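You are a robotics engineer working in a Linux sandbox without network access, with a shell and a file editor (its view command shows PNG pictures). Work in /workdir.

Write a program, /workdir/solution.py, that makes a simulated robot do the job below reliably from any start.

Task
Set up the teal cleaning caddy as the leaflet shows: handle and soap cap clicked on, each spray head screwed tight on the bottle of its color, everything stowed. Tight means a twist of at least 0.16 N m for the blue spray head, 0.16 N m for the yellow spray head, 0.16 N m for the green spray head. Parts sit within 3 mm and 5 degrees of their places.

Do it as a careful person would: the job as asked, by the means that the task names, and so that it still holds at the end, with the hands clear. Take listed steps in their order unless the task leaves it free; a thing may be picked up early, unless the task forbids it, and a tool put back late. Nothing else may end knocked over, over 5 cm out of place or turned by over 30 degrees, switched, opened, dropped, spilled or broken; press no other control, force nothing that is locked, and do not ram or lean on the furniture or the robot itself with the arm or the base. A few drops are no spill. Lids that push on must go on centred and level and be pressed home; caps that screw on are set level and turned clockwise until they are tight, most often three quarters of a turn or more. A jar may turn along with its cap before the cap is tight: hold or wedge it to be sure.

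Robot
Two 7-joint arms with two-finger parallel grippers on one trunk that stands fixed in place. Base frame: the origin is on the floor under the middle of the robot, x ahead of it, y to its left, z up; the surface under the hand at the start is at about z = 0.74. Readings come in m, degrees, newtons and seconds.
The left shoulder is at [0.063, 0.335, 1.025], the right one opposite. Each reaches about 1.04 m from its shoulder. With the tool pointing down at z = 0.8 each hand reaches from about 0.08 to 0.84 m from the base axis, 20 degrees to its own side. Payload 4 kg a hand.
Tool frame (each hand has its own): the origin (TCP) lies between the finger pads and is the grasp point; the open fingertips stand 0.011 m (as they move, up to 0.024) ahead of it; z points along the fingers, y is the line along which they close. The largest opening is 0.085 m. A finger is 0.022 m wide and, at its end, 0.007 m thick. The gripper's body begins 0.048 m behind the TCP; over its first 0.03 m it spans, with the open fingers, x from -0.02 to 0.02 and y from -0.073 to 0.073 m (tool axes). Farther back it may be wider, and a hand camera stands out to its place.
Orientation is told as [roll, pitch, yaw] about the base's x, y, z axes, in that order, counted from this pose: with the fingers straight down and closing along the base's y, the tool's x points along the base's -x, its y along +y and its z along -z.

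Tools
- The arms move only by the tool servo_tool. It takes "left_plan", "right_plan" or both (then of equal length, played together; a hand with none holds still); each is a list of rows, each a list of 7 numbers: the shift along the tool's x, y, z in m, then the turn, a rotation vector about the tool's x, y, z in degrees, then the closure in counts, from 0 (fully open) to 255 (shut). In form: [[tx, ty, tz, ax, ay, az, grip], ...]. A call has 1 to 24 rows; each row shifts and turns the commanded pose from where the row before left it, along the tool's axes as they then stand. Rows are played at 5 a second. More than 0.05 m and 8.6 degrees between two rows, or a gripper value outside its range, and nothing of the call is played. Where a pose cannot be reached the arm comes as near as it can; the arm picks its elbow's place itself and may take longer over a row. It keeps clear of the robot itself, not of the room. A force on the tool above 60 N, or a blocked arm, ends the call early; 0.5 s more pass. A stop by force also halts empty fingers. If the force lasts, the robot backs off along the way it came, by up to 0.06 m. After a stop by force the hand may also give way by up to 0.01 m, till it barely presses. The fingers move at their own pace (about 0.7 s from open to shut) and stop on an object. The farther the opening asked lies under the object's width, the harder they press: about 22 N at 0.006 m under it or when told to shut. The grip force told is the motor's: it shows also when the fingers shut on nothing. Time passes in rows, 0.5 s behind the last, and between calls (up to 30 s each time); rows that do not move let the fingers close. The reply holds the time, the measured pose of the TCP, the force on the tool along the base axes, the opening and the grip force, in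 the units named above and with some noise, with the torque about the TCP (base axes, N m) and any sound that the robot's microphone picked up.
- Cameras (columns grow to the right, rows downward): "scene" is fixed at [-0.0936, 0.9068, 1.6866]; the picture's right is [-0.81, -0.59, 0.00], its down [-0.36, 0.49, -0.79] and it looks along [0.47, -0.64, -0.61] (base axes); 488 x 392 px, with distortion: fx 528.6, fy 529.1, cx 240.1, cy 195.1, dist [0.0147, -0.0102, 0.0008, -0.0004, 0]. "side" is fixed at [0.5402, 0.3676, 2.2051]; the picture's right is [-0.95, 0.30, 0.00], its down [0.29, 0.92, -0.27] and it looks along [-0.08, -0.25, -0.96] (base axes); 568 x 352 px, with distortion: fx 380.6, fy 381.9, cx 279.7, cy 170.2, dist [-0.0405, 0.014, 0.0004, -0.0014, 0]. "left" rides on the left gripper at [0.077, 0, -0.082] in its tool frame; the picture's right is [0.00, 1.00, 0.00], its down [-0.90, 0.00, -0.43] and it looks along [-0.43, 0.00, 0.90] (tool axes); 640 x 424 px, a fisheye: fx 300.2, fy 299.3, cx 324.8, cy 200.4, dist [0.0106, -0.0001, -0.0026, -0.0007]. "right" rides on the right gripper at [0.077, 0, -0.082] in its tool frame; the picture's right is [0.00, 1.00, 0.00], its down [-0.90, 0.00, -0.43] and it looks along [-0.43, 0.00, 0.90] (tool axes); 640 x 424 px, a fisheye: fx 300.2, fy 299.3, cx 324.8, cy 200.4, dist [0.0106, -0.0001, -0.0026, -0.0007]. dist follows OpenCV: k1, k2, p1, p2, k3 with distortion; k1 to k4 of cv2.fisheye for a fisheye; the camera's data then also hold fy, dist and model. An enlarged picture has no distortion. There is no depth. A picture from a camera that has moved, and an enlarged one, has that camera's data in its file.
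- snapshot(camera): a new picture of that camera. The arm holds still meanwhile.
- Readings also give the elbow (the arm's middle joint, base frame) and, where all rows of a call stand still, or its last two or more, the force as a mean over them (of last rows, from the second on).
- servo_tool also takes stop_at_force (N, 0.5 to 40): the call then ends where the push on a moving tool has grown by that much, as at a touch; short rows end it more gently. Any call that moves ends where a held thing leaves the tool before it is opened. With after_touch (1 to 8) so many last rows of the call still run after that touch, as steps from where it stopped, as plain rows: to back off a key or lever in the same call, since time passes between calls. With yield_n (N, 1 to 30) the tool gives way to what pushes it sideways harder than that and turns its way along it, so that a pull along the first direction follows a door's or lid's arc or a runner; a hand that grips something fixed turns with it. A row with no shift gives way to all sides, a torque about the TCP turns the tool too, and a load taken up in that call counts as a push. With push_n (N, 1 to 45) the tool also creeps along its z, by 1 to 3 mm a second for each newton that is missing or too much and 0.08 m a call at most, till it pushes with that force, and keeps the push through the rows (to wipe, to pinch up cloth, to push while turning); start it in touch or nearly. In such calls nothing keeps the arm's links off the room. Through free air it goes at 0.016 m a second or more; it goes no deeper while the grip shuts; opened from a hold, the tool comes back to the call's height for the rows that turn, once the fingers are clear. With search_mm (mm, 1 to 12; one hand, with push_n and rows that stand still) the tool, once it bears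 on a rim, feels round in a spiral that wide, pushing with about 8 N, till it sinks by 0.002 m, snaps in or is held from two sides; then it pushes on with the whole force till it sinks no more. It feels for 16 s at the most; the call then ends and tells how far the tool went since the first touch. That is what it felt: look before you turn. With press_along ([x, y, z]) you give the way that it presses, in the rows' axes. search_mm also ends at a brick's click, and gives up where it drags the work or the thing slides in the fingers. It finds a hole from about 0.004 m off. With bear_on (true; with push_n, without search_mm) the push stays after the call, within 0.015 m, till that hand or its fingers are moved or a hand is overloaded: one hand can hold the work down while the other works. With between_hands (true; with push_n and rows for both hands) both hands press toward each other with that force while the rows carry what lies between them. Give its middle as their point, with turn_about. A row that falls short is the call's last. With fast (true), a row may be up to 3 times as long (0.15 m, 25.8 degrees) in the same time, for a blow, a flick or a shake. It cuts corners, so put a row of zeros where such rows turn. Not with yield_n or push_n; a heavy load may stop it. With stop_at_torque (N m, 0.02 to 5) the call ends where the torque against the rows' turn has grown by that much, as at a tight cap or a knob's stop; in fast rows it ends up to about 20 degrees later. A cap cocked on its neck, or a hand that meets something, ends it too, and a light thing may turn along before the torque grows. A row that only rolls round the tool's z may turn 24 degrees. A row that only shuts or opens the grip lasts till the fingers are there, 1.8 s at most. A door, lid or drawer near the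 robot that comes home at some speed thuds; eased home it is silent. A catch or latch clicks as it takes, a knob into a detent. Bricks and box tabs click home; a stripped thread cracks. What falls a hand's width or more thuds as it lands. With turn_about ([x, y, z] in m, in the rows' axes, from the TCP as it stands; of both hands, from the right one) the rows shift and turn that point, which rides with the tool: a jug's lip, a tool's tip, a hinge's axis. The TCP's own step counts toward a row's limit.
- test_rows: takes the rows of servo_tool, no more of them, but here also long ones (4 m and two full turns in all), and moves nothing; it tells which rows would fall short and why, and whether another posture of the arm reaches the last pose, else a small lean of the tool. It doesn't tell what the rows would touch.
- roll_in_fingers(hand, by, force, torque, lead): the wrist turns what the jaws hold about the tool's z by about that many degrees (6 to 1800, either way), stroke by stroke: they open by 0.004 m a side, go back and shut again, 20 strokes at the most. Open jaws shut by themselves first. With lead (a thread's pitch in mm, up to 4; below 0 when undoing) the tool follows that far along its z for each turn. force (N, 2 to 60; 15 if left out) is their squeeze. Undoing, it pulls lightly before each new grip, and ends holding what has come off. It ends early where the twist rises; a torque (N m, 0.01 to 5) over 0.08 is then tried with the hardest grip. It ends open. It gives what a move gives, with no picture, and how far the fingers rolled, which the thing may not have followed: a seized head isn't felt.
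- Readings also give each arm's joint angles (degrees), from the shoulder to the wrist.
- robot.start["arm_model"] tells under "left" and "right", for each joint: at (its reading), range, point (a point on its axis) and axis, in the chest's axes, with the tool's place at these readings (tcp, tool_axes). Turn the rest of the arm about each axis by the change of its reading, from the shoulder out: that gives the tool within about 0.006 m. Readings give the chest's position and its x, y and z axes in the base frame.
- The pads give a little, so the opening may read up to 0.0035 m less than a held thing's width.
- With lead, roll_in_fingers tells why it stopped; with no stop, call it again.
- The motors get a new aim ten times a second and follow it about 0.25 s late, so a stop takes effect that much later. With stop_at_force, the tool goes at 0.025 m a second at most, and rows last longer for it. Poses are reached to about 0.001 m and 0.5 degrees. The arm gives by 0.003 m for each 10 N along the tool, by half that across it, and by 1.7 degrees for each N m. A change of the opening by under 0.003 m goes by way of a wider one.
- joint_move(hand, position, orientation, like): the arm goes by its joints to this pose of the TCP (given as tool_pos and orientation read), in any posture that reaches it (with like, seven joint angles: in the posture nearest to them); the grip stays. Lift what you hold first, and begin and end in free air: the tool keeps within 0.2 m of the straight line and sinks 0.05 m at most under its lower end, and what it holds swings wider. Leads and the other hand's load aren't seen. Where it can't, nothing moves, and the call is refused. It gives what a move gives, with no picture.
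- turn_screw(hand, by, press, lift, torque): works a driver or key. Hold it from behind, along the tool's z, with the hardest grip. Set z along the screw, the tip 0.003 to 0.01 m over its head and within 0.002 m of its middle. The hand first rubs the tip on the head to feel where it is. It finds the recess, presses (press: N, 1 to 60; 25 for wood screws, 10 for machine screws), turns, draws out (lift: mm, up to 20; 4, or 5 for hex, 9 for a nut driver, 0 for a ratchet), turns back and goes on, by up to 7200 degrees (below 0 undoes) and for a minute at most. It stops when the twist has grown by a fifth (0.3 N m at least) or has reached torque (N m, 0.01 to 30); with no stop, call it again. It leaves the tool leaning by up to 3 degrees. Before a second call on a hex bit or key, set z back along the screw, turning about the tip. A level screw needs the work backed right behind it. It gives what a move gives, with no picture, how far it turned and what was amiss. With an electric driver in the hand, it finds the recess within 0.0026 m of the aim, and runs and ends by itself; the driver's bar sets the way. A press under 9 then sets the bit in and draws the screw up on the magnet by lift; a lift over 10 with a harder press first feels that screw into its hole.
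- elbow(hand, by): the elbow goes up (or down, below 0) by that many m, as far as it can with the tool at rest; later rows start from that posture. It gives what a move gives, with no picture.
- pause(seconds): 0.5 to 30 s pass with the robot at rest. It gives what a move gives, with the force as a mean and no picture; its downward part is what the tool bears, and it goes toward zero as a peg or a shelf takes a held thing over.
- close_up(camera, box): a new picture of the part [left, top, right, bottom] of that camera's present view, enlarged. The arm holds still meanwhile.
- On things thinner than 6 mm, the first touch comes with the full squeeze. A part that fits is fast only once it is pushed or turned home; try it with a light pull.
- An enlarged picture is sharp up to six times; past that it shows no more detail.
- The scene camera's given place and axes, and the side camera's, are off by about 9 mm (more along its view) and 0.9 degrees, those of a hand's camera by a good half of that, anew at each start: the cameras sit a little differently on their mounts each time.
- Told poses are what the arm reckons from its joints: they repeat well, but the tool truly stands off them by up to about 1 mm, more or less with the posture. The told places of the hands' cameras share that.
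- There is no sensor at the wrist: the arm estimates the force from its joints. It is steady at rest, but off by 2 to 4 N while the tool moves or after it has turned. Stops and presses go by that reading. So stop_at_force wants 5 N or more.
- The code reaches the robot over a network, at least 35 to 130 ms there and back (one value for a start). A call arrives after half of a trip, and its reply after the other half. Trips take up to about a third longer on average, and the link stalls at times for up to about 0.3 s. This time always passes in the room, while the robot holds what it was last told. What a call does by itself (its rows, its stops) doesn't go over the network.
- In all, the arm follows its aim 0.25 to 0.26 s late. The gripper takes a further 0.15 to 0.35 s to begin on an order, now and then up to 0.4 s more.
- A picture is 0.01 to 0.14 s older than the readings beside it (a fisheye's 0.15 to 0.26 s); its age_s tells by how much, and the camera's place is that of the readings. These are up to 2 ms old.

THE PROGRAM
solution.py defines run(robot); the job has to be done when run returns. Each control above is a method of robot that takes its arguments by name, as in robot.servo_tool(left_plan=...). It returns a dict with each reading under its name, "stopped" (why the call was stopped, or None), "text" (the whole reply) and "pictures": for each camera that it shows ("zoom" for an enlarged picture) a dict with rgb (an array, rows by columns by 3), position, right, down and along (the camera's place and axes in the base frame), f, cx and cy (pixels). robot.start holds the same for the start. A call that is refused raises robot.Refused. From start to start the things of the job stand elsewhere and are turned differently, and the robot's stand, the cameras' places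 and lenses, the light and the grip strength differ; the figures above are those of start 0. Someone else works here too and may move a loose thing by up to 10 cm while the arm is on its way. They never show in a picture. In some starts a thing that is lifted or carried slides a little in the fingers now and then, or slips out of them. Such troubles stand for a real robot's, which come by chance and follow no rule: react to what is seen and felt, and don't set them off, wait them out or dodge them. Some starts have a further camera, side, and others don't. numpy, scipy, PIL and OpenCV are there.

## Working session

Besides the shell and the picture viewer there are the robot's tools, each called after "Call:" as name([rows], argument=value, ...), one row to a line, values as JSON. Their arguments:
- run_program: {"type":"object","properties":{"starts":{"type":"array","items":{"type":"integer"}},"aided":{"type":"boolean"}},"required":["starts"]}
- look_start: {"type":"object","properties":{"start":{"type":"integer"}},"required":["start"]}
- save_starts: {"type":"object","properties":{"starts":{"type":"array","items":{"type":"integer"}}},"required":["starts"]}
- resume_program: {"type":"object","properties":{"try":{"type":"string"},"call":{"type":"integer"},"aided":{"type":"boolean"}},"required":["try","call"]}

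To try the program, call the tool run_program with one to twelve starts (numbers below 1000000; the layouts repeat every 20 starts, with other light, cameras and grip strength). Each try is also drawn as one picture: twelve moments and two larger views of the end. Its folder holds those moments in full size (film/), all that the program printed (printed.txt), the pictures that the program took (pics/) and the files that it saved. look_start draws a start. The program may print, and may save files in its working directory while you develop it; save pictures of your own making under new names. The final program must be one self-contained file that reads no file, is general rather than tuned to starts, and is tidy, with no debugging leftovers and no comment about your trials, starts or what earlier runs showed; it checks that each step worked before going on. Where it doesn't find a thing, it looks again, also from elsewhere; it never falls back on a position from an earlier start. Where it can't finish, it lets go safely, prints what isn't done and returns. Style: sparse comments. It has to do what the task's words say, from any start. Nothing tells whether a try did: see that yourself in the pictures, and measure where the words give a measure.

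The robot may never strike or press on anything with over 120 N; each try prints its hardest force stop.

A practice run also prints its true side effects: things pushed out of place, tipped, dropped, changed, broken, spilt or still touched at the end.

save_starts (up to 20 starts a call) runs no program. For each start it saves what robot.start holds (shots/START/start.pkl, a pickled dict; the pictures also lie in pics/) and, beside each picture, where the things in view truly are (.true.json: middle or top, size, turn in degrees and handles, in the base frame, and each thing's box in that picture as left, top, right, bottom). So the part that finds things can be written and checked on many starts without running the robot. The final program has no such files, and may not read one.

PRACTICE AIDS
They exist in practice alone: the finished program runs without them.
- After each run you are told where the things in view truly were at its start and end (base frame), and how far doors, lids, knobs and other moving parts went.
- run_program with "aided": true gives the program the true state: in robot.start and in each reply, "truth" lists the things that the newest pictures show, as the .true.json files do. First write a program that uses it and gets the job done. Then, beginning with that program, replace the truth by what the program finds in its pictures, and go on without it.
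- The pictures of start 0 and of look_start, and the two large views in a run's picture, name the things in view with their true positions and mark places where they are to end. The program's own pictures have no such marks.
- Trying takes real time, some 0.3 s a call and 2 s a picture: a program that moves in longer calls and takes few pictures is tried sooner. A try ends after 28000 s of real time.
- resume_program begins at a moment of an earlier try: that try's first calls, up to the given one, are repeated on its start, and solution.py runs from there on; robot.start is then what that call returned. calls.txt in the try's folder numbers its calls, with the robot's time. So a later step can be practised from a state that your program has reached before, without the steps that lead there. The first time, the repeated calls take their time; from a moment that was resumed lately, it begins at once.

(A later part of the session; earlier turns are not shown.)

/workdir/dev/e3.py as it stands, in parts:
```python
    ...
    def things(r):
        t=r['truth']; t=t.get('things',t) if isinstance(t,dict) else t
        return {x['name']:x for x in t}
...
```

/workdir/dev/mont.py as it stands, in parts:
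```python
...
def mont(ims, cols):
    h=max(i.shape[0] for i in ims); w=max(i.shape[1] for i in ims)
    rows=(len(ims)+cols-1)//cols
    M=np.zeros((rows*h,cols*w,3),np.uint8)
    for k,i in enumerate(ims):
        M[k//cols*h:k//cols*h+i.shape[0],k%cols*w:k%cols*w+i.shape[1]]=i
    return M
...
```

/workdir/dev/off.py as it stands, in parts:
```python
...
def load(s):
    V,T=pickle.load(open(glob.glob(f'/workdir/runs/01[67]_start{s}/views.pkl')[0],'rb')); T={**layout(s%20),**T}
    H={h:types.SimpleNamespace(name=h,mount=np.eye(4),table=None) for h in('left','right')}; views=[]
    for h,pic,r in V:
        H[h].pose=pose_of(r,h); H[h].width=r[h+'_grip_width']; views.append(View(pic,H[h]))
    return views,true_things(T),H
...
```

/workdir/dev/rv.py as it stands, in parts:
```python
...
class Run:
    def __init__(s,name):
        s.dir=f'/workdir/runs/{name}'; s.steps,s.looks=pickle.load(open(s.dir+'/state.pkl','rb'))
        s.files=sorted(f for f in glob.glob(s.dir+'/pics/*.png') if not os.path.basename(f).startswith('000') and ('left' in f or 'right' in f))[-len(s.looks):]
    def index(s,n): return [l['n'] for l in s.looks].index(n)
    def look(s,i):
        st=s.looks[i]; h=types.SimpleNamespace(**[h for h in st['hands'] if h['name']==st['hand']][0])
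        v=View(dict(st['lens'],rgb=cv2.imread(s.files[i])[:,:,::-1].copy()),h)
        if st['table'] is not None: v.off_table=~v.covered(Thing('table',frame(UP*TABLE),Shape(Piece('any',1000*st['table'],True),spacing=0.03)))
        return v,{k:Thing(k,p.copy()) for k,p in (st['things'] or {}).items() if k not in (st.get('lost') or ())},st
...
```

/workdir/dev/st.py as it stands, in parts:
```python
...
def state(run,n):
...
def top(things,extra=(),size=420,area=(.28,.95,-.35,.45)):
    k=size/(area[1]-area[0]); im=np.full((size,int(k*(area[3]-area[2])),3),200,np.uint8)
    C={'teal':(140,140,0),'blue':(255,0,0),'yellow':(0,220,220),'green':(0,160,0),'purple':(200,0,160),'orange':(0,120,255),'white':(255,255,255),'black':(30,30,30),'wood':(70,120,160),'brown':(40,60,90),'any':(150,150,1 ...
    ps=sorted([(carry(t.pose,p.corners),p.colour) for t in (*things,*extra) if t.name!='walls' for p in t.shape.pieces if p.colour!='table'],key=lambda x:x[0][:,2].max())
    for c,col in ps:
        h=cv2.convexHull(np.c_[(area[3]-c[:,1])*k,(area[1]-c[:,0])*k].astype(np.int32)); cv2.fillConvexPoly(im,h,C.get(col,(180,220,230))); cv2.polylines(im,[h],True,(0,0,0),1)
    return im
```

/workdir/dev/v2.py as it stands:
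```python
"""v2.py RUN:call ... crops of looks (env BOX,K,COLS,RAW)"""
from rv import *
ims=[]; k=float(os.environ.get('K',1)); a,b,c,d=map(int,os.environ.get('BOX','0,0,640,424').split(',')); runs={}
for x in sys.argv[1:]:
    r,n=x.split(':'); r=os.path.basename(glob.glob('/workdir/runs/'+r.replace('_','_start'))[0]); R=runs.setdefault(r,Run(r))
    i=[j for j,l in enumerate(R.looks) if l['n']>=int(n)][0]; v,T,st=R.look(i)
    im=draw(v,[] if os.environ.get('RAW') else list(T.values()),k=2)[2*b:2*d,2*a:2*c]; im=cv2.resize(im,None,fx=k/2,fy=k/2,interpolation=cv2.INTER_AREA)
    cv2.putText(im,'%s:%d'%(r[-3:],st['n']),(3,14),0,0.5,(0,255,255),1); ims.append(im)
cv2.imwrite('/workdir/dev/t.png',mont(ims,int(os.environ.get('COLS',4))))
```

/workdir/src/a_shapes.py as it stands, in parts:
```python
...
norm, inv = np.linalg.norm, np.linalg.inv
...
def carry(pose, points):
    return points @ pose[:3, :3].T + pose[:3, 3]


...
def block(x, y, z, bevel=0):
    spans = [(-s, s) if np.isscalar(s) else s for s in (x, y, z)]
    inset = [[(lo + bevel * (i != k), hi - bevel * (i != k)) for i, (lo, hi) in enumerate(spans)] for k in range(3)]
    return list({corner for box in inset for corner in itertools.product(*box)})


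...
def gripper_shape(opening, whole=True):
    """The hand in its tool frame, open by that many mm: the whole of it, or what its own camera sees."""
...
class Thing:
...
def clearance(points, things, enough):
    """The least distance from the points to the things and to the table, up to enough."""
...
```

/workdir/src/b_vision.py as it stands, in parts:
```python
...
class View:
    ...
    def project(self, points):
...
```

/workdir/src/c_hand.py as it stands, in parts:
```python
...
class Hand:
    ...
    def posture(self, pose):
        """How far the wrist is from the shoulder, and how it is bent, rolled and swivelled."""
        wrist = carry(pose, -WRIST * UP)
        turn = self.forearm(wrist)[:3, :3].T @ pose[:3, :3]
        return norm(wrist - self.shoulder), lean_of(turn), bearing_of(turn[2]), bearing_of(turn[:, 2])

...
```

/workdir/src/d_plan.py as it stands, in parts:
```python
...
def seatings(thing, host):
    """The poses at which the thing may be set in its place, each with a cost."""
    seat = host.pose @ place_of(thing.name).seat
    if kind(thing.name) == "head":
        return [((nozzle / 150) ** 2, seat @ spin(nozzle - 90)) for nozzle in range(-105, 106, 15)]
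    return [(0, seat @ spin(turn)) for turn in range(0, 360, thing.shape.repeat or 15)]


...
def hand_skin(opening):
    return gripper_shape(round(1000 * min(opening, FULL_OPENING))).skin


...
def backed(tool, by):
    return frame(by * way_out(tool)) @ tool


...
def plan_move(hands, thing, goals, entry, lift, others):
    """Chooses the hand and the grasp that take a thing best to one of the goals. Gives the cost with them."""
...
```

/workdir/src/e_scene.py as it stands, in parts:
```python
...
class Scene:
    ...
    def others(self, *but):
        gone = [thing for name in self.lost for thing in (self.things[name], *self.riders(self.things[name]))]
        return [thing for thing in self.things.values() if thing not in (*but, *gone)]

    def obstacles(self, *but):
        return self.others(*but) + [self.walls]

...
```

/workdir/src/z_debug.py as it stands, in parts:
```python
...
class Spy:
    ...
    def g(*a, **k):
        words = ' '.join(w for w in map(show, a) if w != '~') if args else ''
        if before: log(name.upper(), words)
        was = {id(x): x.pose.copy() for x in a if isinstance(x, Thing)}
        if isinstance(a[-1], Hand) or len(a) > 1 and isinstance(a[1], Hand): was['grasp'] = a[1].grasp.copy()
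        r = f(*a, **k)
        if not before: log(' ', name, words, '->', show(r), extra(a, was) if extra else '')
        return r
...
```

```bash
cd /workdir && awk '$1>=545' runs/034_start51/log.txt | grep -E "TROUBLE|TRUTH|[A-Z]{3,}|seek|plan_move" | grep -v "PARK\|TEST\|RELEASE\|RECOVER" | sed -E 's/ +/ /g' | cut -c1-140 | head -50; echo; grep -E "measure brush" runs/034_start51/log.txt | sed -E 's/ +/ /g' | cut -c1-140 | tail -8
```

```text
 550 1394 SET_ASIDE right
 555 1428 LOWER right
 559 1435 FIND blue head
 571 1454 seek blue head -> True err [-1. 1.1 3.4] yaw 0.5 tilt 104.2/100
 587 1496 seek blue head -> True err [ 0.1 0.1 -0.1] yaw -0.0 tilt 100.9/100
 587 1496 FIT yellow head
 587 1496 plan_move yellow head 0.109 0.112 -> (0.3126 left pitch 0 w 19 open 49 roll 79) 
 622 1570 TIGHTEN yellow head
 649 1638 TRUTH yellow spray head moved [ 2. 0. -6.] yaw 0 tilt 0
 649 1638 FIT green head
 649 1638 plan_move green head 0.109 0.112 -> (0.3713 left pitch 0 w 19 open 49 roll 78) 
 676 1686 TRUTH green spray bottle moved [-5. 0. 0.] yaw 0 tilt 0
 676 1686 TIGHTEN green head
 702 1753 TRUTH green spray head moved [ 3. 0. -6.] yaw -1 tilt 0
 702 1753 FIT dryer box
 702 1753 plan_move dryer box 0.036 0.02 -> (0.9986 right pitch 8 w 30 open 60 roll 33) 
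 723 1789 TROUBLE the dryer box has slid
 724 1791 FIT dryer box
 753 1842 FIT eraser
 753 1842 plan_move eraser 0.036 0.02 -> (2.74 right pitch 8 w 24 open 54 roll 6) 
 781 1886 FIT soap
 781 1886 plan_move soap 0.036 0.02 -> (0.7583 right pitch 8 w 18 open 48 roll -5) 
 807 1928 FIT soap cap
 807 1928 plan_move soap cap 0.012 0.02 -> (1.186 right pitch 0 w 26 open 56 roll -5) 
 834 1976 FIT bag roll
 834 1976 plan_move bag roll 0.036 0.02 -> (0.5316 right pitch 8 w 34 open 64 roll -8) 
 862 2019 FIT brush
 862 2019 plan_move brush 0.036 0.02 -> (0.4659 right pitch 8 w 34 open 64 roll -61) 
 869 2036 TROUBLE the brush isn't where it was
 871 2039 FIND brush
 888 2075 seek brush -> True err [2. 0.2 0.1] yaw 0.0 tilt 0.0/0
 888 2075 UNHEM brush
 888 2075 FIND brush
 898 2101 CRASH Traceback (most recent call last):
 try: _run(SPY)
 STEPS.append(((_n, *map(show, a)), dump())); pickle.dump((STEPS, SPY.looks), open('state.pkl', 'wb')); return _f(self, *a)
 if s.t - s.start.get('time_s', 0) > globals().get('CAP', 2100): raise TimeoutError('dev time cap')
 898 2101 END cpu 735

 207 383 measure brush -> (0.6853 34) by [-0.5 0.6 -0. ] 0.0 err [ 1.6 1.2 -0. ] yaw 0.0 tilt 0.0/0
 269 567 measure brush -> (0.6509 101) by [ 0.7 -0.6 0. ] 0.0 err [2.3 0.7 0. ] yaw 0.0 tilt 0.0/0
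 326 738 measure brush -> (0.7364 93) by [-0.7 -0.4 0. ] 0.0 err [1.6 0.2 0.1] yaw 0.0 tilt 0.0/0
 386 913 measure brush -> (0.6871 86) by [ 0.1 -0.2 0. ] -0.0 err [1.7 0.1 0.1] yaw 0.0 tilt 0.0/0
 445 1089 measure brush -> (0.696 86) by [0.1 0.1 0. ] -0.0 err [1.9 0.2 0.1] yaw 0.0 tilt 0.0/0
 506 1268 measure brush -> (0.728 94) by [-0.2 -0.1 0. ] 0.0 err [1.7 0.1 0.1] yaw 0.0 tilt 0.0/0
 571 1454 measure brush -> (0.6927 86) by [ 0.2 -0. 0. ] -0.0 err [1.9 0.1 0.2] yaw 0.0 tilt 0.0/0
 867 2031 measure brush 0.3 -> (0.4702 50) by [-1.5 0.6 -0. ] 0.0 err [0.3 0.7 0.2] yaw 0.0 tilt 0.0/0
```

```bash
cd /workdir && cat runs/034_start39/log.txt | awk '$1>=140' | grep -E "TROUBLE|TRUTH|[A-Z]{3,}|seek|plan_move" | grep -v "PARK\|TEST\|RELEASE\|RECOVER" | sed -E 's/ +/ /g; s/err \[[^]]*\]//' | cut -c1-120 | head -100
```

```text
 145 319 seek yellow bottle -> True  yaw 0.0 tilt 91.1/90
 166 368 seek yellow bottle -> True  yaw 0.0 tilt 90.6/90
 166 368 FIT yellow bottle
 166 368 plan_move yellow bottle 0.036 0.092 -> (inf None) 
 166 368 plan_move yellow bottle 0.025 0.092 -> (inf None) 
 166 368 TROUBLE the yellow bottle is hemmed in
 166 368 UNHEM yellow bottle
 166 368 FIND yellow bottle
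 180 425 seek yellow bottle -> True  yaw 0.0 tilt 91.3/90
 201 477 seek yellow bottle -> True  yaw 0.0 tilt 91.0/90
 201 477 FIT yellow bottle
 201 477 plan_move yellow bottle 0.036 0.092 -> (inf None) 
 201 477 plan_move yellow bottle 0.025 0.092 -> (inf None) 
 201 477 TROUBLE the yellow bottle is hemmed in
 201 477 UNHEM yellow bottle
 201 477 FIND yellow bottle
 212 528 seek yellow bottle -> True  yaw 0.0 tilt 91.3/90
 229 575 seek yellow bottle -> True  yaw 0.0 tilt 90.7/90
 229 575 FIT yellow bottle
 229 575 plan_move yellow bottle 0.036 0.092 -> (inf None) 
 229 575 plan_move yellow bottle 0.025 0.092 -> (inf None) 
 229 575 TROUBLE the yellow bottle is hemmed in
 229 575 FIT green bottle
 229 575 plan_move green bottle 0.036 0.044 -> (0.1842 left pitch 0 w 27 open 57 roll -17) 
 244 628 TRUTH yellow spray bottle moved [7. 4. 0.] yaw 0 tilt 90
 256 643 FIT blue head
 256 643 plan_move blue head 0.109 0.112 -> (0.8901 left pitch 8 w 19 open 49 roll 91) 
 269 667 TROUBLE stopped in row 7 (left hand): the held thing left the tool; the commanded pose is now the measured one
 269 667 TROUBLE the blue head isn't where it was
 271 670 FIND blue head
 283 692 seek blue head -> True  yaw 0.5 tilt 54.8/55
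 300 742 seek blue head -> True  yaw -0.0 tilt 54.4/55
 300 742 FIT blue head
 300 742 plan_move blue head 0.109 0.036 -> (1.387 left pitch 30 w 19 open 49 roll 33) 
 322 794 TRUTH yellow spray bottle moved [ 0. -10. 0.] yaw 6 tilt 90
 322 794 TRUTH yellow spray head moved [-16. -28. 0.] yaw 12 tilt 0
 322 794 TRUTH green spray head moved [-16. -9. 0.] yaw 13 tilt 0
 322 794 TRUTH drying stand moved [-13. -29. 0.] yaw 13 tilt 0
 338 821 TIGHTEN blue head
 364 888 TRUTH blue spray bottle moved [ 1. -4. 0.] yaw -22 tilt 0
 364 888 TRUTH blue spray head moved [-3. -4. -6.] yaw -14 tilt 0
 364 888 FIT green head
 364 888 plan_move green head 0.109 0.112 -> (0.4038 left pitch 0 w 19 open 49 roll 81) 
 370 902 TROUBLE the green head isn't where it was
 371 904 FIND green head
 385 927 seek yellow head -> True  yaw 0.5 tilt 0.0/0
 385 927 seek green head -> True  yaw -0.8 tilt 0.0/0
 385 927 FIT green head
 385 927 plan_move green head 0.109 0.112 -> (0.4676 left pitch 0 w 19 open 49 roll 95) 
 415 1002 TIGHTEN green head
 463 1142 TRUTH green spray bottle moved [ 3. -3. 0.] yaw 1 tilt 0
 463 1142 TRUTH green spray head moved [ 3. -3. -6.] yaw 1 tilt 0
 463 1142 TIGHTEN green head
 490 1209 FIT dryer box
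 490 1209 plan_move dryer box 0.036 0.02 -> (1.078 left pitch 0 w 30 open 60 roll -38) 
 509 1237 TROUBLE the dryer box has slid
 510 1239 FIT dryer box
 534 1279 FIT eraser
 534 1279 plan_move eraser 0.036 0.02 -> (3.112 right pitch 0 w 24 open 54 roll 15) 
 564 1326 FIT soap
 564 1326 plan_move soap 0.036 0.02 -> (0.5061 right pitch 0 w 18 open 48 roll -3) 
 581 1353 TROUBLE the soap has slid
 582 1355 FIT soap
 609 1400 FIT soap cap
 609 1400 plan_move soap cap 0.012 0.02 -> (1.087 right pitch 0 w 26 open 56 roll 3) 
 635 1441 FIT bag roll
 635 1441 plan_move bag roll 0.036 0.02 -> (0.785 right pitch 8 w 34 open 64 roll -6) 
 662 1482 FIT brush
 662 1482 plan_move brush 0.036 0.02 -> (0.4763 right pitch 8 w 34 open 64 roll -6) 
 676 1504 DROPPED brush frac 0.25 [ 535.6 -203.3 817.7] lowest 768
 677 1506 TROUBLE forced drop
 677 1506 TROUBLE the brush isn't where it was
 679 1510 FIND brush
 690 1526 seek brush -> True  yaw 0.0 tilt 87.8/87
 707 1567 seek brush -> True  yaw 0.0 tilt 88.5/87
 707 1567 FIT brush
 707 1567 plan_move brush 0.036 0.02 -> (5.205 right pitch 31 w 34 open 64 roll -140) 
 751 1661 CHECK caddy
 776 1714 UNHEM yellow bottle
 776 1714 FIND yellow bottle
 790 1742 seek yellow bottle -> True  yaw 0.0 tilt 90.9/90
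 807 1787 seek yellow bottle -> True  yaw 0.0 tilt 90.5/90
 807 1787 FIT yellow bottle
 807 1787 plan_move yellow bottle 0.036 0.02 -> (inf None) 
 807 1787 plan_move yellow bottle 0.025 0.02 -> (20 left pitch 8 w 53 open 83 roll -39) 
 829 1861 SET_ASIDE left
 833 1874 LOWER left
 838 1881 FIND yellow bottle
 849 1898 seek yellow bottle -> True  yaw 0.0 tilt 91.9/90
 865 1938 seek yellow bottle -> True  yaw 0.0 tilt 91.0/90
 865 1938 FIT yellow bottle
 865 1938 plan_move yellow bottle 0.036 0.02 -> (3.245 right pitch 35 w 27 open 57 roll -114) 
 908 2031 FIT yellow head
 908 2031 plan_move yellow head 0.109 0.112 -> (0.4664 left pitch 0 w 19 open 49 roll 97) 
 928 2069 TROUBLE the caddy isn't where it was
 930 2072 FIND caddy
 946 2103 CRASH Traceback (most recent call last):
 STEPS.append(((_n, *map(show, a)), dump())); pickle.dump((STEPS, SPY.looks), open('state.pkl', 'wb')); return _f(self, 
 try: _run(SPY)
 if s.t - s.start.get('time_s', 0) > globals().get('CAP', 2100): raise TimeoutError('dev time cap')
```

```bash
cd /workdir && awk '$1>=862 && $1<=871' runs/034_start51/log.txt | sed -E 's/ +/ /g' | cut -c1-160; echo; awk '$1>=916 && $1<=946' runs/034_start39/log.txt | sed -E 's/ +/ /g' | cut -c1-160 | head -20;  echo; awk '$1>=300 && $1<=324' runs/034_start39/log.txt | sed -E 's/ +/ /g' | cut -c1-160;  awk '$1>=415 && $1<=465' runs/034_start39/log.txt | sed -E 's/ +/ /g' | cut -c1-130 | grep -v check_load | tail -32
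```

```text
 862 2019 measure caddy -> (0.6536 116) by [ 0.1 0.4 -0. ] -0.0 err [ 0.7 0.4 -0.2] yaw -0.2 tilt 0.0/0
 862 2019 measure blue bottle 0.45 -> (0 0) by [0. 0. 0.] 0.0 err [0.2 0.1 0.5] yaw 0.0 tilt 0.0/0
 862 2019 measure bag roll -> (0.3213 109) by [0. 0. 0.] 0.0 err [0.2 0.1 0.3] yaw 0.0 tilt 0.0/0
 862 2019 FIT brush
 862 2019 plan_move brush 0.036 0.02 -> (0.4659 right pitch 8 w 34 open 64 roll -61) 
 866 2031 travel right [700. -19.4 886.9] -> None [ 33. 63. 17. 31. -9. 82. -55.]
 867 2031 measure brush 0.3 -> (0.4702 50) by [-1.5 0.6 -0. ] 0.0 err [0.3 0.7 0.2] yaw 0.0 tilt 0.0/0
 869 2036 stopped: stopped in row 13 (right hand): touch
 869 2036 feel right [698.5 -18.8 824.3] 10 -> True z 843.2 lag [0. 0. 0.] w 64.3/0 F [ 2.3 -1.9 -2.1]
 869 2036 TROUBLE the brush isn't where it was
 869 2036 RECOVER 
 871 2039 FIND brush

 916 2050 feel left [526.2 321.7 912.5] 10 -> False z 913.2 lag [ 0.2 -0.2 0.7] w 49.2/0 F [-0.9 -2.7 -1.6]
 920 2054 measure yellow head 0.3 -> (0.5783 179) by [0.4 0.1 0. ] 0.8 err [ 0.2 -1.3 0.7] yaw 1.5 tilt 0.0/0
 921 2056 jaws left 0 -> None z 913.0 lag [0.3 0.6 0.5] w 19.6/24 F [ 1. -2.4 -1.4]
 927 2069 travel left [ 555.2 -29.1 1044.5] -> None [ 29. 47. -21. 38. 15. 97. 42.]
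 928 2069 measure caddy 0.42 -> (0.3907 97) by [0. 0. 0.] -0.0 err [ 0.1 0.4 -0.5] yaw 0.3 tilt 0.0/0
 928 2069 TROUBLE the caddy isn't where it was
 928 2069 RECOVER 
 930 2072 FIND caddy
 930 2072 PARK left
 935 2081 travel left [ 420. 520. 1150.] -> None [-22. 13. 8. 73. -2. 95. 2.]
 939 2091 travel right [ 496.3 66.3 1063.5] -> None [ 31. 46. -40. 42. 32. 99. 78.]
 943 2099 travel right [ 589.8 -55.7 1063.5] -> None [ 23. 43. -8. 40. 1. 97. -88.]
 946 2103 CRASH Traceback (most recent call last):
 946 2103 END cpu 560

 300 742 search blue head [ 0. 0. 860.] -> (blue head 0.2136) 
 300 742 search_fallen blue head -> (blue head 0.5842) 
 300 742 note blue head [457.7 378.2 868.2] -> None seated False fast False
 300 742 seek blue head -> True err [-0.1 0.1 0.3] yaw -0.0 tilt 54.4/55
 300 742 FIT blue head
 300 742 plan_move blue head 0.109 0.036 -> (1.387 left pitch 30 w 19 open 49 roll 33) 
 303 765 travel left [467.3 418.7 967.6] -> None [-22. 33. 10. 85. -26. 87. -32.]
 304 765 measure blue head 0.3 -> (0.5764 153) by [0.7 0. 0.2] 0.5 err [0.5 0. 0.5] yaw 0.8 tilt 54.5/55
 306 770 feel left [470.2 418.1 902.2] 10 -> False z 902.4 lag [ 0.2 -0.2 0.2] w 50.0/0 F [-1.3 -0.6 0.6]
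 308 771 measure blue head 0.3 -> (0.6386 185) by [-0.3 -0.1 0.1] -0.2 err [0.3 0.2 0.5] yaw 0.5 tilt 54.0/55
 309 773 jaws left 0 -> None z 902.5 lag [ 0.3 -0.1 0.3] w 19.6/23 F [-0.5 -0.4 -0.1]
 314 778 plan_showing left right walls -> ([464.1 190. 925.8] [480. -18.1 964. ]) 
 319 790 travel left [464.1 190. 925.8] -> None [ 27. 13. 1. 123. 26. 25. -48.]
 321 794 travel right [480. -18.1 964. ] -> None [ 10. 31. 1. 108. -69. 58. -50.]
 322 794 TRUTH yellow spray bottle moved [ 0. -10. 0.] yaw 6 tilt 90
 322 794 TRUTH yellow spray head moved [-16. -28. 0.] yaw 12 tilt 0
 322 794 TRUTH green spray head moved [-16. -9. 0.] yaw 13 tilt 0
 322 794 TRUTH drying stand moved [-13. -29. 0.] yaw 13 tilt 0
 323 794 PARK right
 436 1066 stroke left [471.7 -39.3 866. ] -104.2 114.9 0 -> False z 865.4 z 909.8 lag [ 0.5 -1.1 -0.6] w 19.6/24 F [-0.7 0.9 -1. ]
 437 1068 stroke left [471.7 -39.3 862. ] 115.1 72.02 42 -> False z 862.1 z 906.5 lag [ 5.2 -3.1 27.4] w 19.6/24 F [-3.2 2.6 40.9]
 438 1071 stroke left [471.7 -39.3 866.1] 72.82 45 0 -> False z 865.9 z 910.3 lag [ 0.5 -1.1 -0.2] w 19.6/24 F [-0.9 -0.2 -1.5]
 439 1073 stroke left [471.7 -39.3 862.1] 45.32 45.32 42 -> False z 862.1 z 906.5 lag [ 5.4 -4.1 27. ] w 19.6/24 F [-1.6 4.1 39.9]
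 440 1077 stroke left [471.7 -39.3 862.1] 45.82 0 42 -> False z 862.1 z 906.5 lag [ 6.2 -4.3 27. ] w 19.6/24 F [-2.4 2.6 36.9]
 441 1080 stroke left [471.7 -39.3 862.1] 0.9196 -105.1 44 -> False z 862.1 z 906.5 lag [ 5.9 -6.7 28.2] w 19.6/24 F [-2.3 0.5 40.
 442 1085 stroke left [471.7 -39.3 866.1] -104.3 114.9 0 -> False z 865.1 z 909.5 lag [ 1.6 -1.4 -1. ] w 19.6/23 F [-1.9 -0.9 -2.3
 443 1088 stroke left [471.7 -39.3 862.1] 115.5 72.52 44 -> False z 862.0 z 906.4 lag [ 5.9 -4.8 28.3] w 19.6/24 F [-3.8 1.2 41.2]
 444 1090 stroke left [471.7 -39.3 866. ] 73.22 45 0 -> False z 865.3 z 909.7 lag [ 1.1 -1.5 -0.7] w 19.6/24 F [-2.1 0.2 -1.3]
 445 1092 stroke left [471.7 -39.3 862. ] 45.12 45.12 44 -> False z 862.0 z 906.4 lag [ 5.1 -5.2 28.3] w 19.6/24 F [-4. 3.1 41. ]
 446 1096 stroke left [471.7 -39.3 862. ] 45.72 0 44 -> False z 862.0 z 906.4 lag [ 5.8 -5.3 28.3] w 19.6/24 F [-2.8 4.4 42. ]
 447 1099 stroke left [471.7 -39.3 862. ] 0.9196 -105.1 46 -> False z 862.1 z 906.4 lag [ 4.4 -7.3 29.6] w 19.6/24 F [-2.7 -1.3 43
 448 1105 stroke left [471.7 -39.3 866.1] -104.2 114.9 0 -> False z 864.8 z 909.2 lag [ 1.4 -1.5 -1.2] w 19.6/24 F [-0.5 -1.2 -0.1
 449 1107 stroke left [471.7 -39.3 862.1] 115.1 72.12 46 -> False z 862.0 z 906.4 lag [ 6.3 -4.3 29.8] w 19.6/24 F [-3.1 2.7 45.8]
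 450 1110 stroke left [471.7 -39.3 866. ] 72.82 45 0 -> False z 865.1 z 909.5 lag [ 1.7 -1.1 -0.9] w 19.6/23 F [-0.5 -0.6 1.3]
 451 1112 stroke left [471.7 -39.3 862. ] 45.12 45.12 46 -> False z 861.8 z 906.2 lag [ 6. -5.2 29.4] w 19.6/24 F [-3.5 1.9 43.7]
 452 1116 stroke left [471.7 -39.3 861.8] 45.52 0 46 -> False z 861.8 z 906.2 lag [ 6.8 -4.9 29.5] w 19.6/23 F [-0.3 1.5 45.6]
 453 1119 stroke left [471.7 -39.3 861.8] 0.7196 -105.1 48 -> False z 861.8 z 906.1 lag [ 6.1 -7.8 30.7] w 19.6/23 F [-0.5 -1.9 43
 454 1124 stroke left [471.7 -39.3 865.8] -104.3 114.9 0 -> False z 864.4 z 908.8 lag [ 1.2 -1.4 -1.3] w 19.6/24 F [ 0.3 -0.7 -0.9
 455 1127 stroke left [471.7 -39.3 861.8] 115.4 72.22 48 -> False z 862.2 z 906.6 lag [ 7. -4.3 31.6] w 19.6/24 F [-1.1 3.2 45.8]
 456 1129 stroke left [471.7 -39.3 866.2] 73.22 45 0 -> False z 865.7 z 910.1 lag [ 2.1 -0.4 -0.5] w 19.6/24 F [ 1.3 1.3 -2. ]
 457 1131 stroke left [471.7 -39.3 862.2] 45.52 45.52 48 -> False z 862.0 z 906.4 lag [ 6.6 -5. 30.6] w 19.6/24 F [-2.1 3.1 42.5]
 458 1135 stroke left [471.7 -39.3 862. ] 45.62 0 48 -> False z 862.0 z 906.4 lag [ 7.4 -5.4 30.8] w 19.6/24 F [-1.1 2.1 49.1]
 459 1137 stroke left [471.7 -39.3 862. ] 0.7196 0 0 -> False z 862.6 z 907.0 lag [ 3.1 -1.3 0.6] w 19.6/24 F [ 2.6 -0.7 3.7]
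 459 1137 RELEASE left green bottle [ 0. 0. 121.]
 460 1139 jaws left 0.0266 -> None z 906.7 lag [ 2.7 -0.8 0.3] w 26.8/0 F [ 1.3 -0.3 3.8]
 463 1142 TRUTH green spray bottle moved [ 3. -3. 0.] yaw 1 tilt 0
 463 1142 TRUTH green spray head moved [ 3. -3. -6.] yaw 1 tilt 0
 463 1142 measure caddy -> (0.6021 205) by [ 2.2 -2.4 -0. ] -0.3 err [-0.1 0.3 -0.4] yaw 0.4 tilt 0.0/0
 463 1142 measure green head -> (0.6239 147) by [1.3 0.7 0.1] 1.1 err [0.4 1.5 0.2] yaw 0.5 tilt 0.0/0
 463 1142 TIGHTEN green head
 463 1142 plan_turning green head green bottle -> (1.587 (left pitch 0 w 19 open 35 roll -42 ~)) 
```

```bash
cd /workdir && export OMP_NUM_THREADS=1 OPENBLAS_NUM_THREADS=1; cat > dev/q1.py <<'EOF'
from st import *
job=state('034_51',862); sc=job.scene; t=sc.things['brush']
_,plan=plan_move(job.hands,t,seatings(t,sc.things['caddy']),.036,.02,sc.obstacles(t))
print(plan.hand.name,plan.opening,plan.tool, plan.hand.posture(plan.tool))
for back in (0,.01,.02,.03):
  print(back,{o.name:round(1000*clearance(carry(backed(plan.tool,back),hand_skin(plan.opening)),[o],.05),1) for o in sc.obstacles() if clearance(carry(backed(plan.tool,back),hand_skin(plan.opening)),[o],.05)<.04})
cv2.imwrite('/workdir/dev/t.png',top(sc.others(),[Thing('h',plan.tool,gripper_shape(64,False))]))
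EOF
cd dev && python3 q1.py; ls ../runs/034_start51/pics | tail -14 | tr '\n' ' '; grep -n "" ../runs/034_start51/calls.txt | tail -50 | head -24 | cut -c1-200
```

```text
('fit', 'brush') 862
right 0.06440000000000001 [[ 0.858 -0.5    0.121  0.7  ]
 [-0.495 -0.866 -0.07  -0.019]
 [ 0.139 -0.    -0.99   0.824]
 [ 0.     0.     0.     1.   ]] (np.float64(0.696109239960693), np.float64(72.9120141689075), np.float64(-60.717684259116865), np.float64(-7.158228238224072))
0 {'leaflet': np.float64(36.2), 'green head': np.float64(11.3), 'brush': np.float64(12.8)}
0.01 {'green head': np.float64(12.2), 'brush': np.float64(13.7)}
0.02 {'green head': np.float64(14.0), 'brush': np.float64(13.5)}
0.03 {'green head': np.float64(21.0), 'brush': np.float64(13.6)}
925_right.json 925_right.png 930_right.json 930_right.png 937_right.json 937_right.png 943_right.json 943_right.png 951_left.json 951_left.png 954_left.json 954_left.png 958_left.json 958_left.png 849:849 2003.0 s servo_tool
850:850 2004.3 s servo_tool
851:851 2005.5 s servo_tool
852:852 2005.7 s snapshot
853:853 2007.3 s servo_tool
854:854 2008.9 s servo_tool
855:855 2010.2 s servo_tool
856:856 2010.3 s snapshot
857:857 2011.8 s servo_tool
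858:858 2014.5 s servo_tool
859:859 2015.3 s servo_tool
860:860 2017.2 s servo_tool
861:861 2018.9 s servo_tool
862:862 2019.1 s snapshot
863:863 2023.8 s test_rows
864:864 2028.9 s servo_tool
865:865 2030.1 s servo_tool
866:866 2031.4 s servo_tool
867:867 2031.5 s snapshot
868:868 2032.5 s servo_tool
869:869 2035.7 s servo_tool
870:870 2037.4 s servo_tool
871:871 2038.6 s servo_tool
872:872 2039.0 s test_rows
```

View /workdir/dev/t.png

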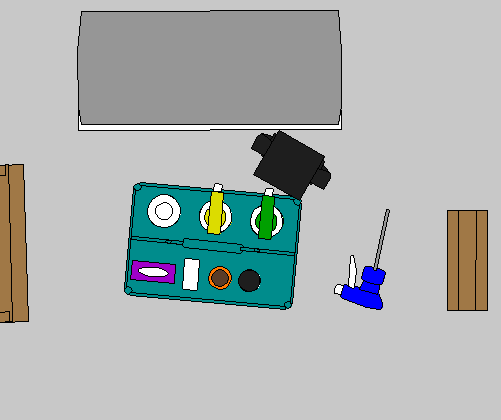

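```bash
cd /workdir && export OMP_NUM_THREADS=1 OPENBLAS_NUM_THREADS=1; python3 - <<'EOF'
import pickle,glob,os
S,L=pickle.load(open('runs/034_start51/state.pkl','rb'))
f=sorted(f for f in glob.glob('runs/034_start51/pics/*.png') if not os.path.basename(f).startswith('000'))
print(len(L),len(f),[ (l['n'],l['hand']) for l in L[-10:]],[os.path.basename(x) for x in f[-10:]])
EOF
sed -i 's/\[-len(s.looks):\]/; s.files=s.files[:len(s.looks)] if len(s.files)-len(s.looks)<2 else s.files[-len(s.looks):]/' dev/rv.py; COLS=2 python3 dev/v2.py 034_51:867 034_51:872
```

```text
180 180 [(845, 'right'), (852, 'right'), (856, 'right'), (862, 'right'), (867, 'right'), (874, 'right'), (880, 'right'), (888, 'left'), (891, 'left'), (895, 'left')] ['908_right.png', '915_right.png', '919_right.png', '925_right.png', '930_right.png', '937_right.png', '943_right.png', '951_left.png', '954_left.png', '958_left.png']
```

View /workdir/dev/t.png

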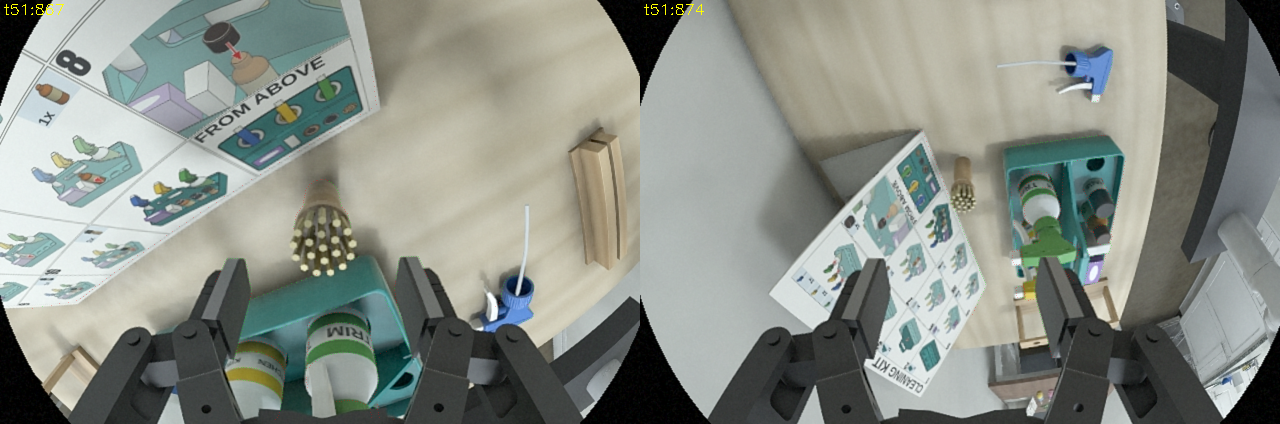

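```bash
cd /workdir && for d in runs/02[5-9]* runs/03[014]*; do awk -v d=$(basename $d) '/FIT|MAKE_ROOM|TIGHTEN/{cur=$3" "$4" "$5} /stopped:.*held thing left|slipped out/{ if($1>last+3){print d,$1,cur; f=1}; last=$1} f&&/seek/{sub(/err \[[^]]*\]/,""); print "     ",$4,$5,$6,$7,$NF; f=0}' $d/log.txt; done 2>/dev/null; grep -A8 "FIT brush" runs/031_start71/log.txt | sed -E 's/ +/ /g' | cut -c1-150 | head -9
```

```text
025_start64 146 FIT blue head
026_start66 162 
026_start72 250 TIGHTEN blue head
028_start88 239 FIT green head
      eraser -> True yaw 0.1/0
030_start87 433 FIT soap 
      soap -> True yaw 0.0/0
030_start90 60 FIT blue bottle
      blue bottle -> True 0.0/0
030_start90 255 FIT yellow head
      yellow head -> True 100.3/100
030_start91 726 FIT bag roll
      bag roll -> True 91.6/90
031_start70 262 FIT green head
      green head -> True 80.1/79
031_start78 696 FIT brush 
      brush -> True yaw 86.4/87
031_start78 745 FIT brush 
      brush -> False yaw 12.3/87
031_start79 457 FIT brush 
      brush -> False yaw 4.9/87
031_start83 54 FIT blue bottle
      blue bottle -> True 0.0/0
031_start83 129 FIT green bottle
      green bottle -> True 0.0/0
031_start83 460 FIT bag roll
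      bag roll -> True 0.0/0
034_start30 552 FIT blue head
034_start38 24 FIT handle 
      handle -> True yaw 0.0/0
034_start39 87 FIT yellow bottle
      yellow bottle -> True 91.2/90
034_start39 269 FIT blue head
      blue head -> True 54.8/55
 414 771 FIT brush
 414 771 plan_move brush 0.036 0.02 -> (0.5382 right pitch 8 w 34 open 64 roll 54) 
 415 779 travel right [700. -20.8 886.8] -> None [ 18. 63. -19. 34. 11. 79. 47.]
 416 779 measure brush 0.3 -> (0.5132 49) by [-1.1 0.3 0. ] -0.0 err [0.1 0.4 0. ] yaw 0.0 tilt 0.0/0
 418 783 feel right [698.9 -20.6 824.2] 10 -> False z 822.9 lag [-0.1 -0.5 -1.3] w 64.2/0 F [-1.3 1.1 0.7]
 420 784 measure brush 0.3 -> (0.6521 85) by [ 0.1 -0. 0. ] 0.0 err [0.2 0.4 0. ] yaw 0.0 tilt 0.0/0
 421 786 jaws right 0 -> None z 823.4 lag [-0.1 -0.4 -0.8] w 33.4/37 F [-2.2 0.9 0.8]
 425 794 travel right [500. 2.8 887.8] -> None [ 22. 39. -21. 85. 11. 52. 27.]
 426 794 measure caddy 0.42 -> (0.6142 105) by [0.1 0.2 0. ] 0.0 err [ 0.1 0.6 -0.5] yaw -0.1 tilt 0.0/0
```

```bash
cd /workdir/dev && export OMP_NUM_THREADS=1 OPENBLAS_NUM_THREADS=1; cat > q2.py <<'EOF'
from rv import *
ims=[]
for r,n in (('034_start30',251),('034_start30',304),('034_start30',56)):
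    R=Run(r); i=[j for j,l in enumerate(R.looks) if l['n']>=n and l['hand']=='left'][0]; v,T,st=R.look(i)
    h=st['hands'][1]; g=Thing('h',h['pose'],gripper_shape(round(1000*h['width'])))
    im=cv2.resize(v.lens['rgb'][:,:,::-1],None,fx=3,fy=3,interpolation=cv2.INTER_CUBIC)
    im=np.clip((im/255.)**0.6*255,0,255).astype(np.uint8)
    for p in g.shape.pieces:
        cv2.polylines(im,[cv2.convexHull((3*v.project(carry(g.pose,p.corners))+1).astype(np.int32))],True,(0,0,255),1)
    c=(3*v.project(carry(g.pose,np.array([[0,0,-.1]])))[0]).astype(int); c=np.clip(c,280,(1920-280,1272-280))
    ims.append(im[c[1]-260:c[1]+260,c[0]-260:c[0]+260])
cv2.imwrite('t.png',np.hstack(ims))
EOF
python3 q2.py
```

```text
(no output)
```

View /workdir/dev/t.png

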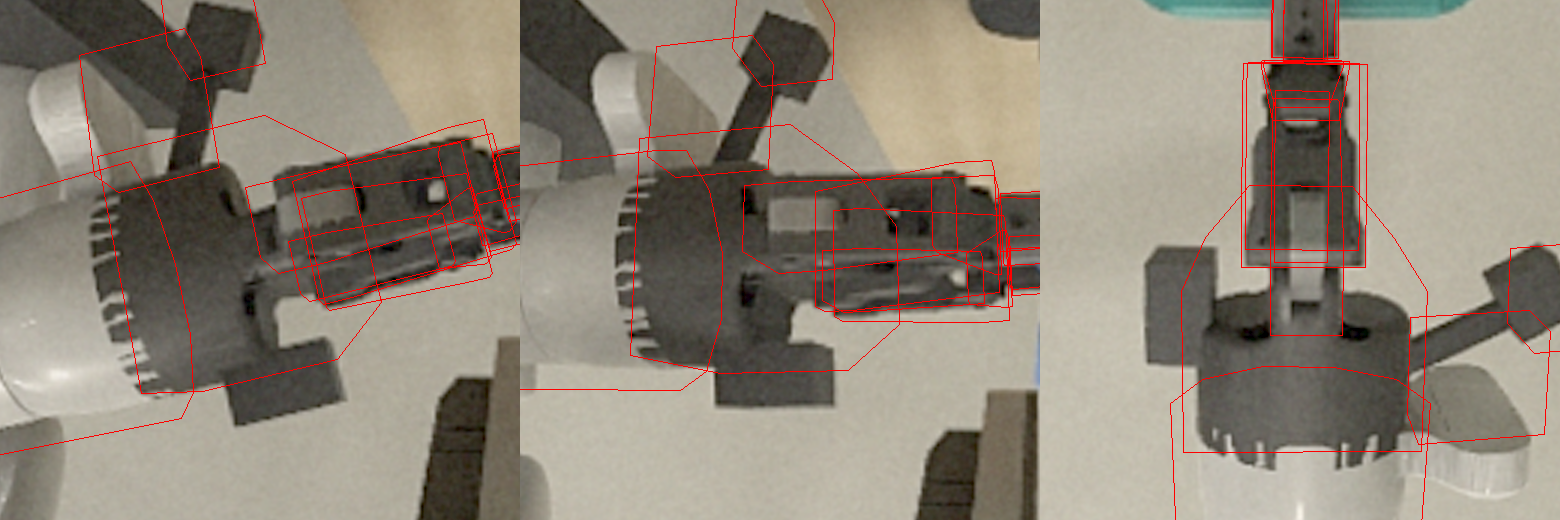

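```bash
cd /workdir/dev && export OMP_NUM_THREADS=1 OPENBLAS_NUM_THREADS=1; cat > q2.py <<'EOF'
from rv import *
ims=[]
extra=[block((-50,-26),(-14,14),(-124,-84)), block((36,82),45,(-170,-143))]
for r in sys.argv[1:]:
    R=Run(r); seen={}
    for i,l in enumerate(R.looks):
        w=[h for h in l['hands'] if h['name']==l['hand']][0]; h=[h for h in l['hands'] if h['name']!=l['hand']][0]
        if h['load'] and not w['load'] and norm(h['pose'][:3,3]-w['pose'][:3,3])<.35 and h['name'] not in seen: seen[h['name']]=i
    for nm,i in seen.items():
        v,T,st=R.look(i); h=[h for h in st['hands'] if h['name']==nm][0]; g=Thing('h',h['pose'],gripper_shape(round(1000*h['width'])))
        im=cv2.resize(v.lens['rgb'][:,:,::-1],None,fx=2.5,fy=2.5,interpolation=cv2.INTER_CUBIC)
        im=np.clip((im/255.)**0.6*255,0,255).astype(np.uint8)
        for c,col in [(p.corners,(0,0,255)) for p in g.shape.pieces[-4:]]+[(np.array(e)/1000,(0,255,0)) for e in extra]:
            cv2.polylines(im,[cv2.convexHull((2.5*v.project(carry(g.pose,c))+1).astype(np.int32))],True,col,1)
        c=(2.5*v.project(carry(g.pose,np.array([[0.02,0,-.12]])))[0]).astype(int); c=np.clip(c,200,(1600-200,1060-200))
        o=im[c[1]-160:c[1]+160,c[0]-195:c[0]+195].copy(); cv2.putText(o,r[-2:]+nm,(3,14),0,.5,(0,255,255)); ims.append(o)
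cv2.imwrite('t.png',mont(ims[:12],4))
EOF
python3 q2.py 034_start30 034_start51 034_start39 034_start38 034_start34 034_start37 031_start70 031_start83
```

```text
(no output)
```

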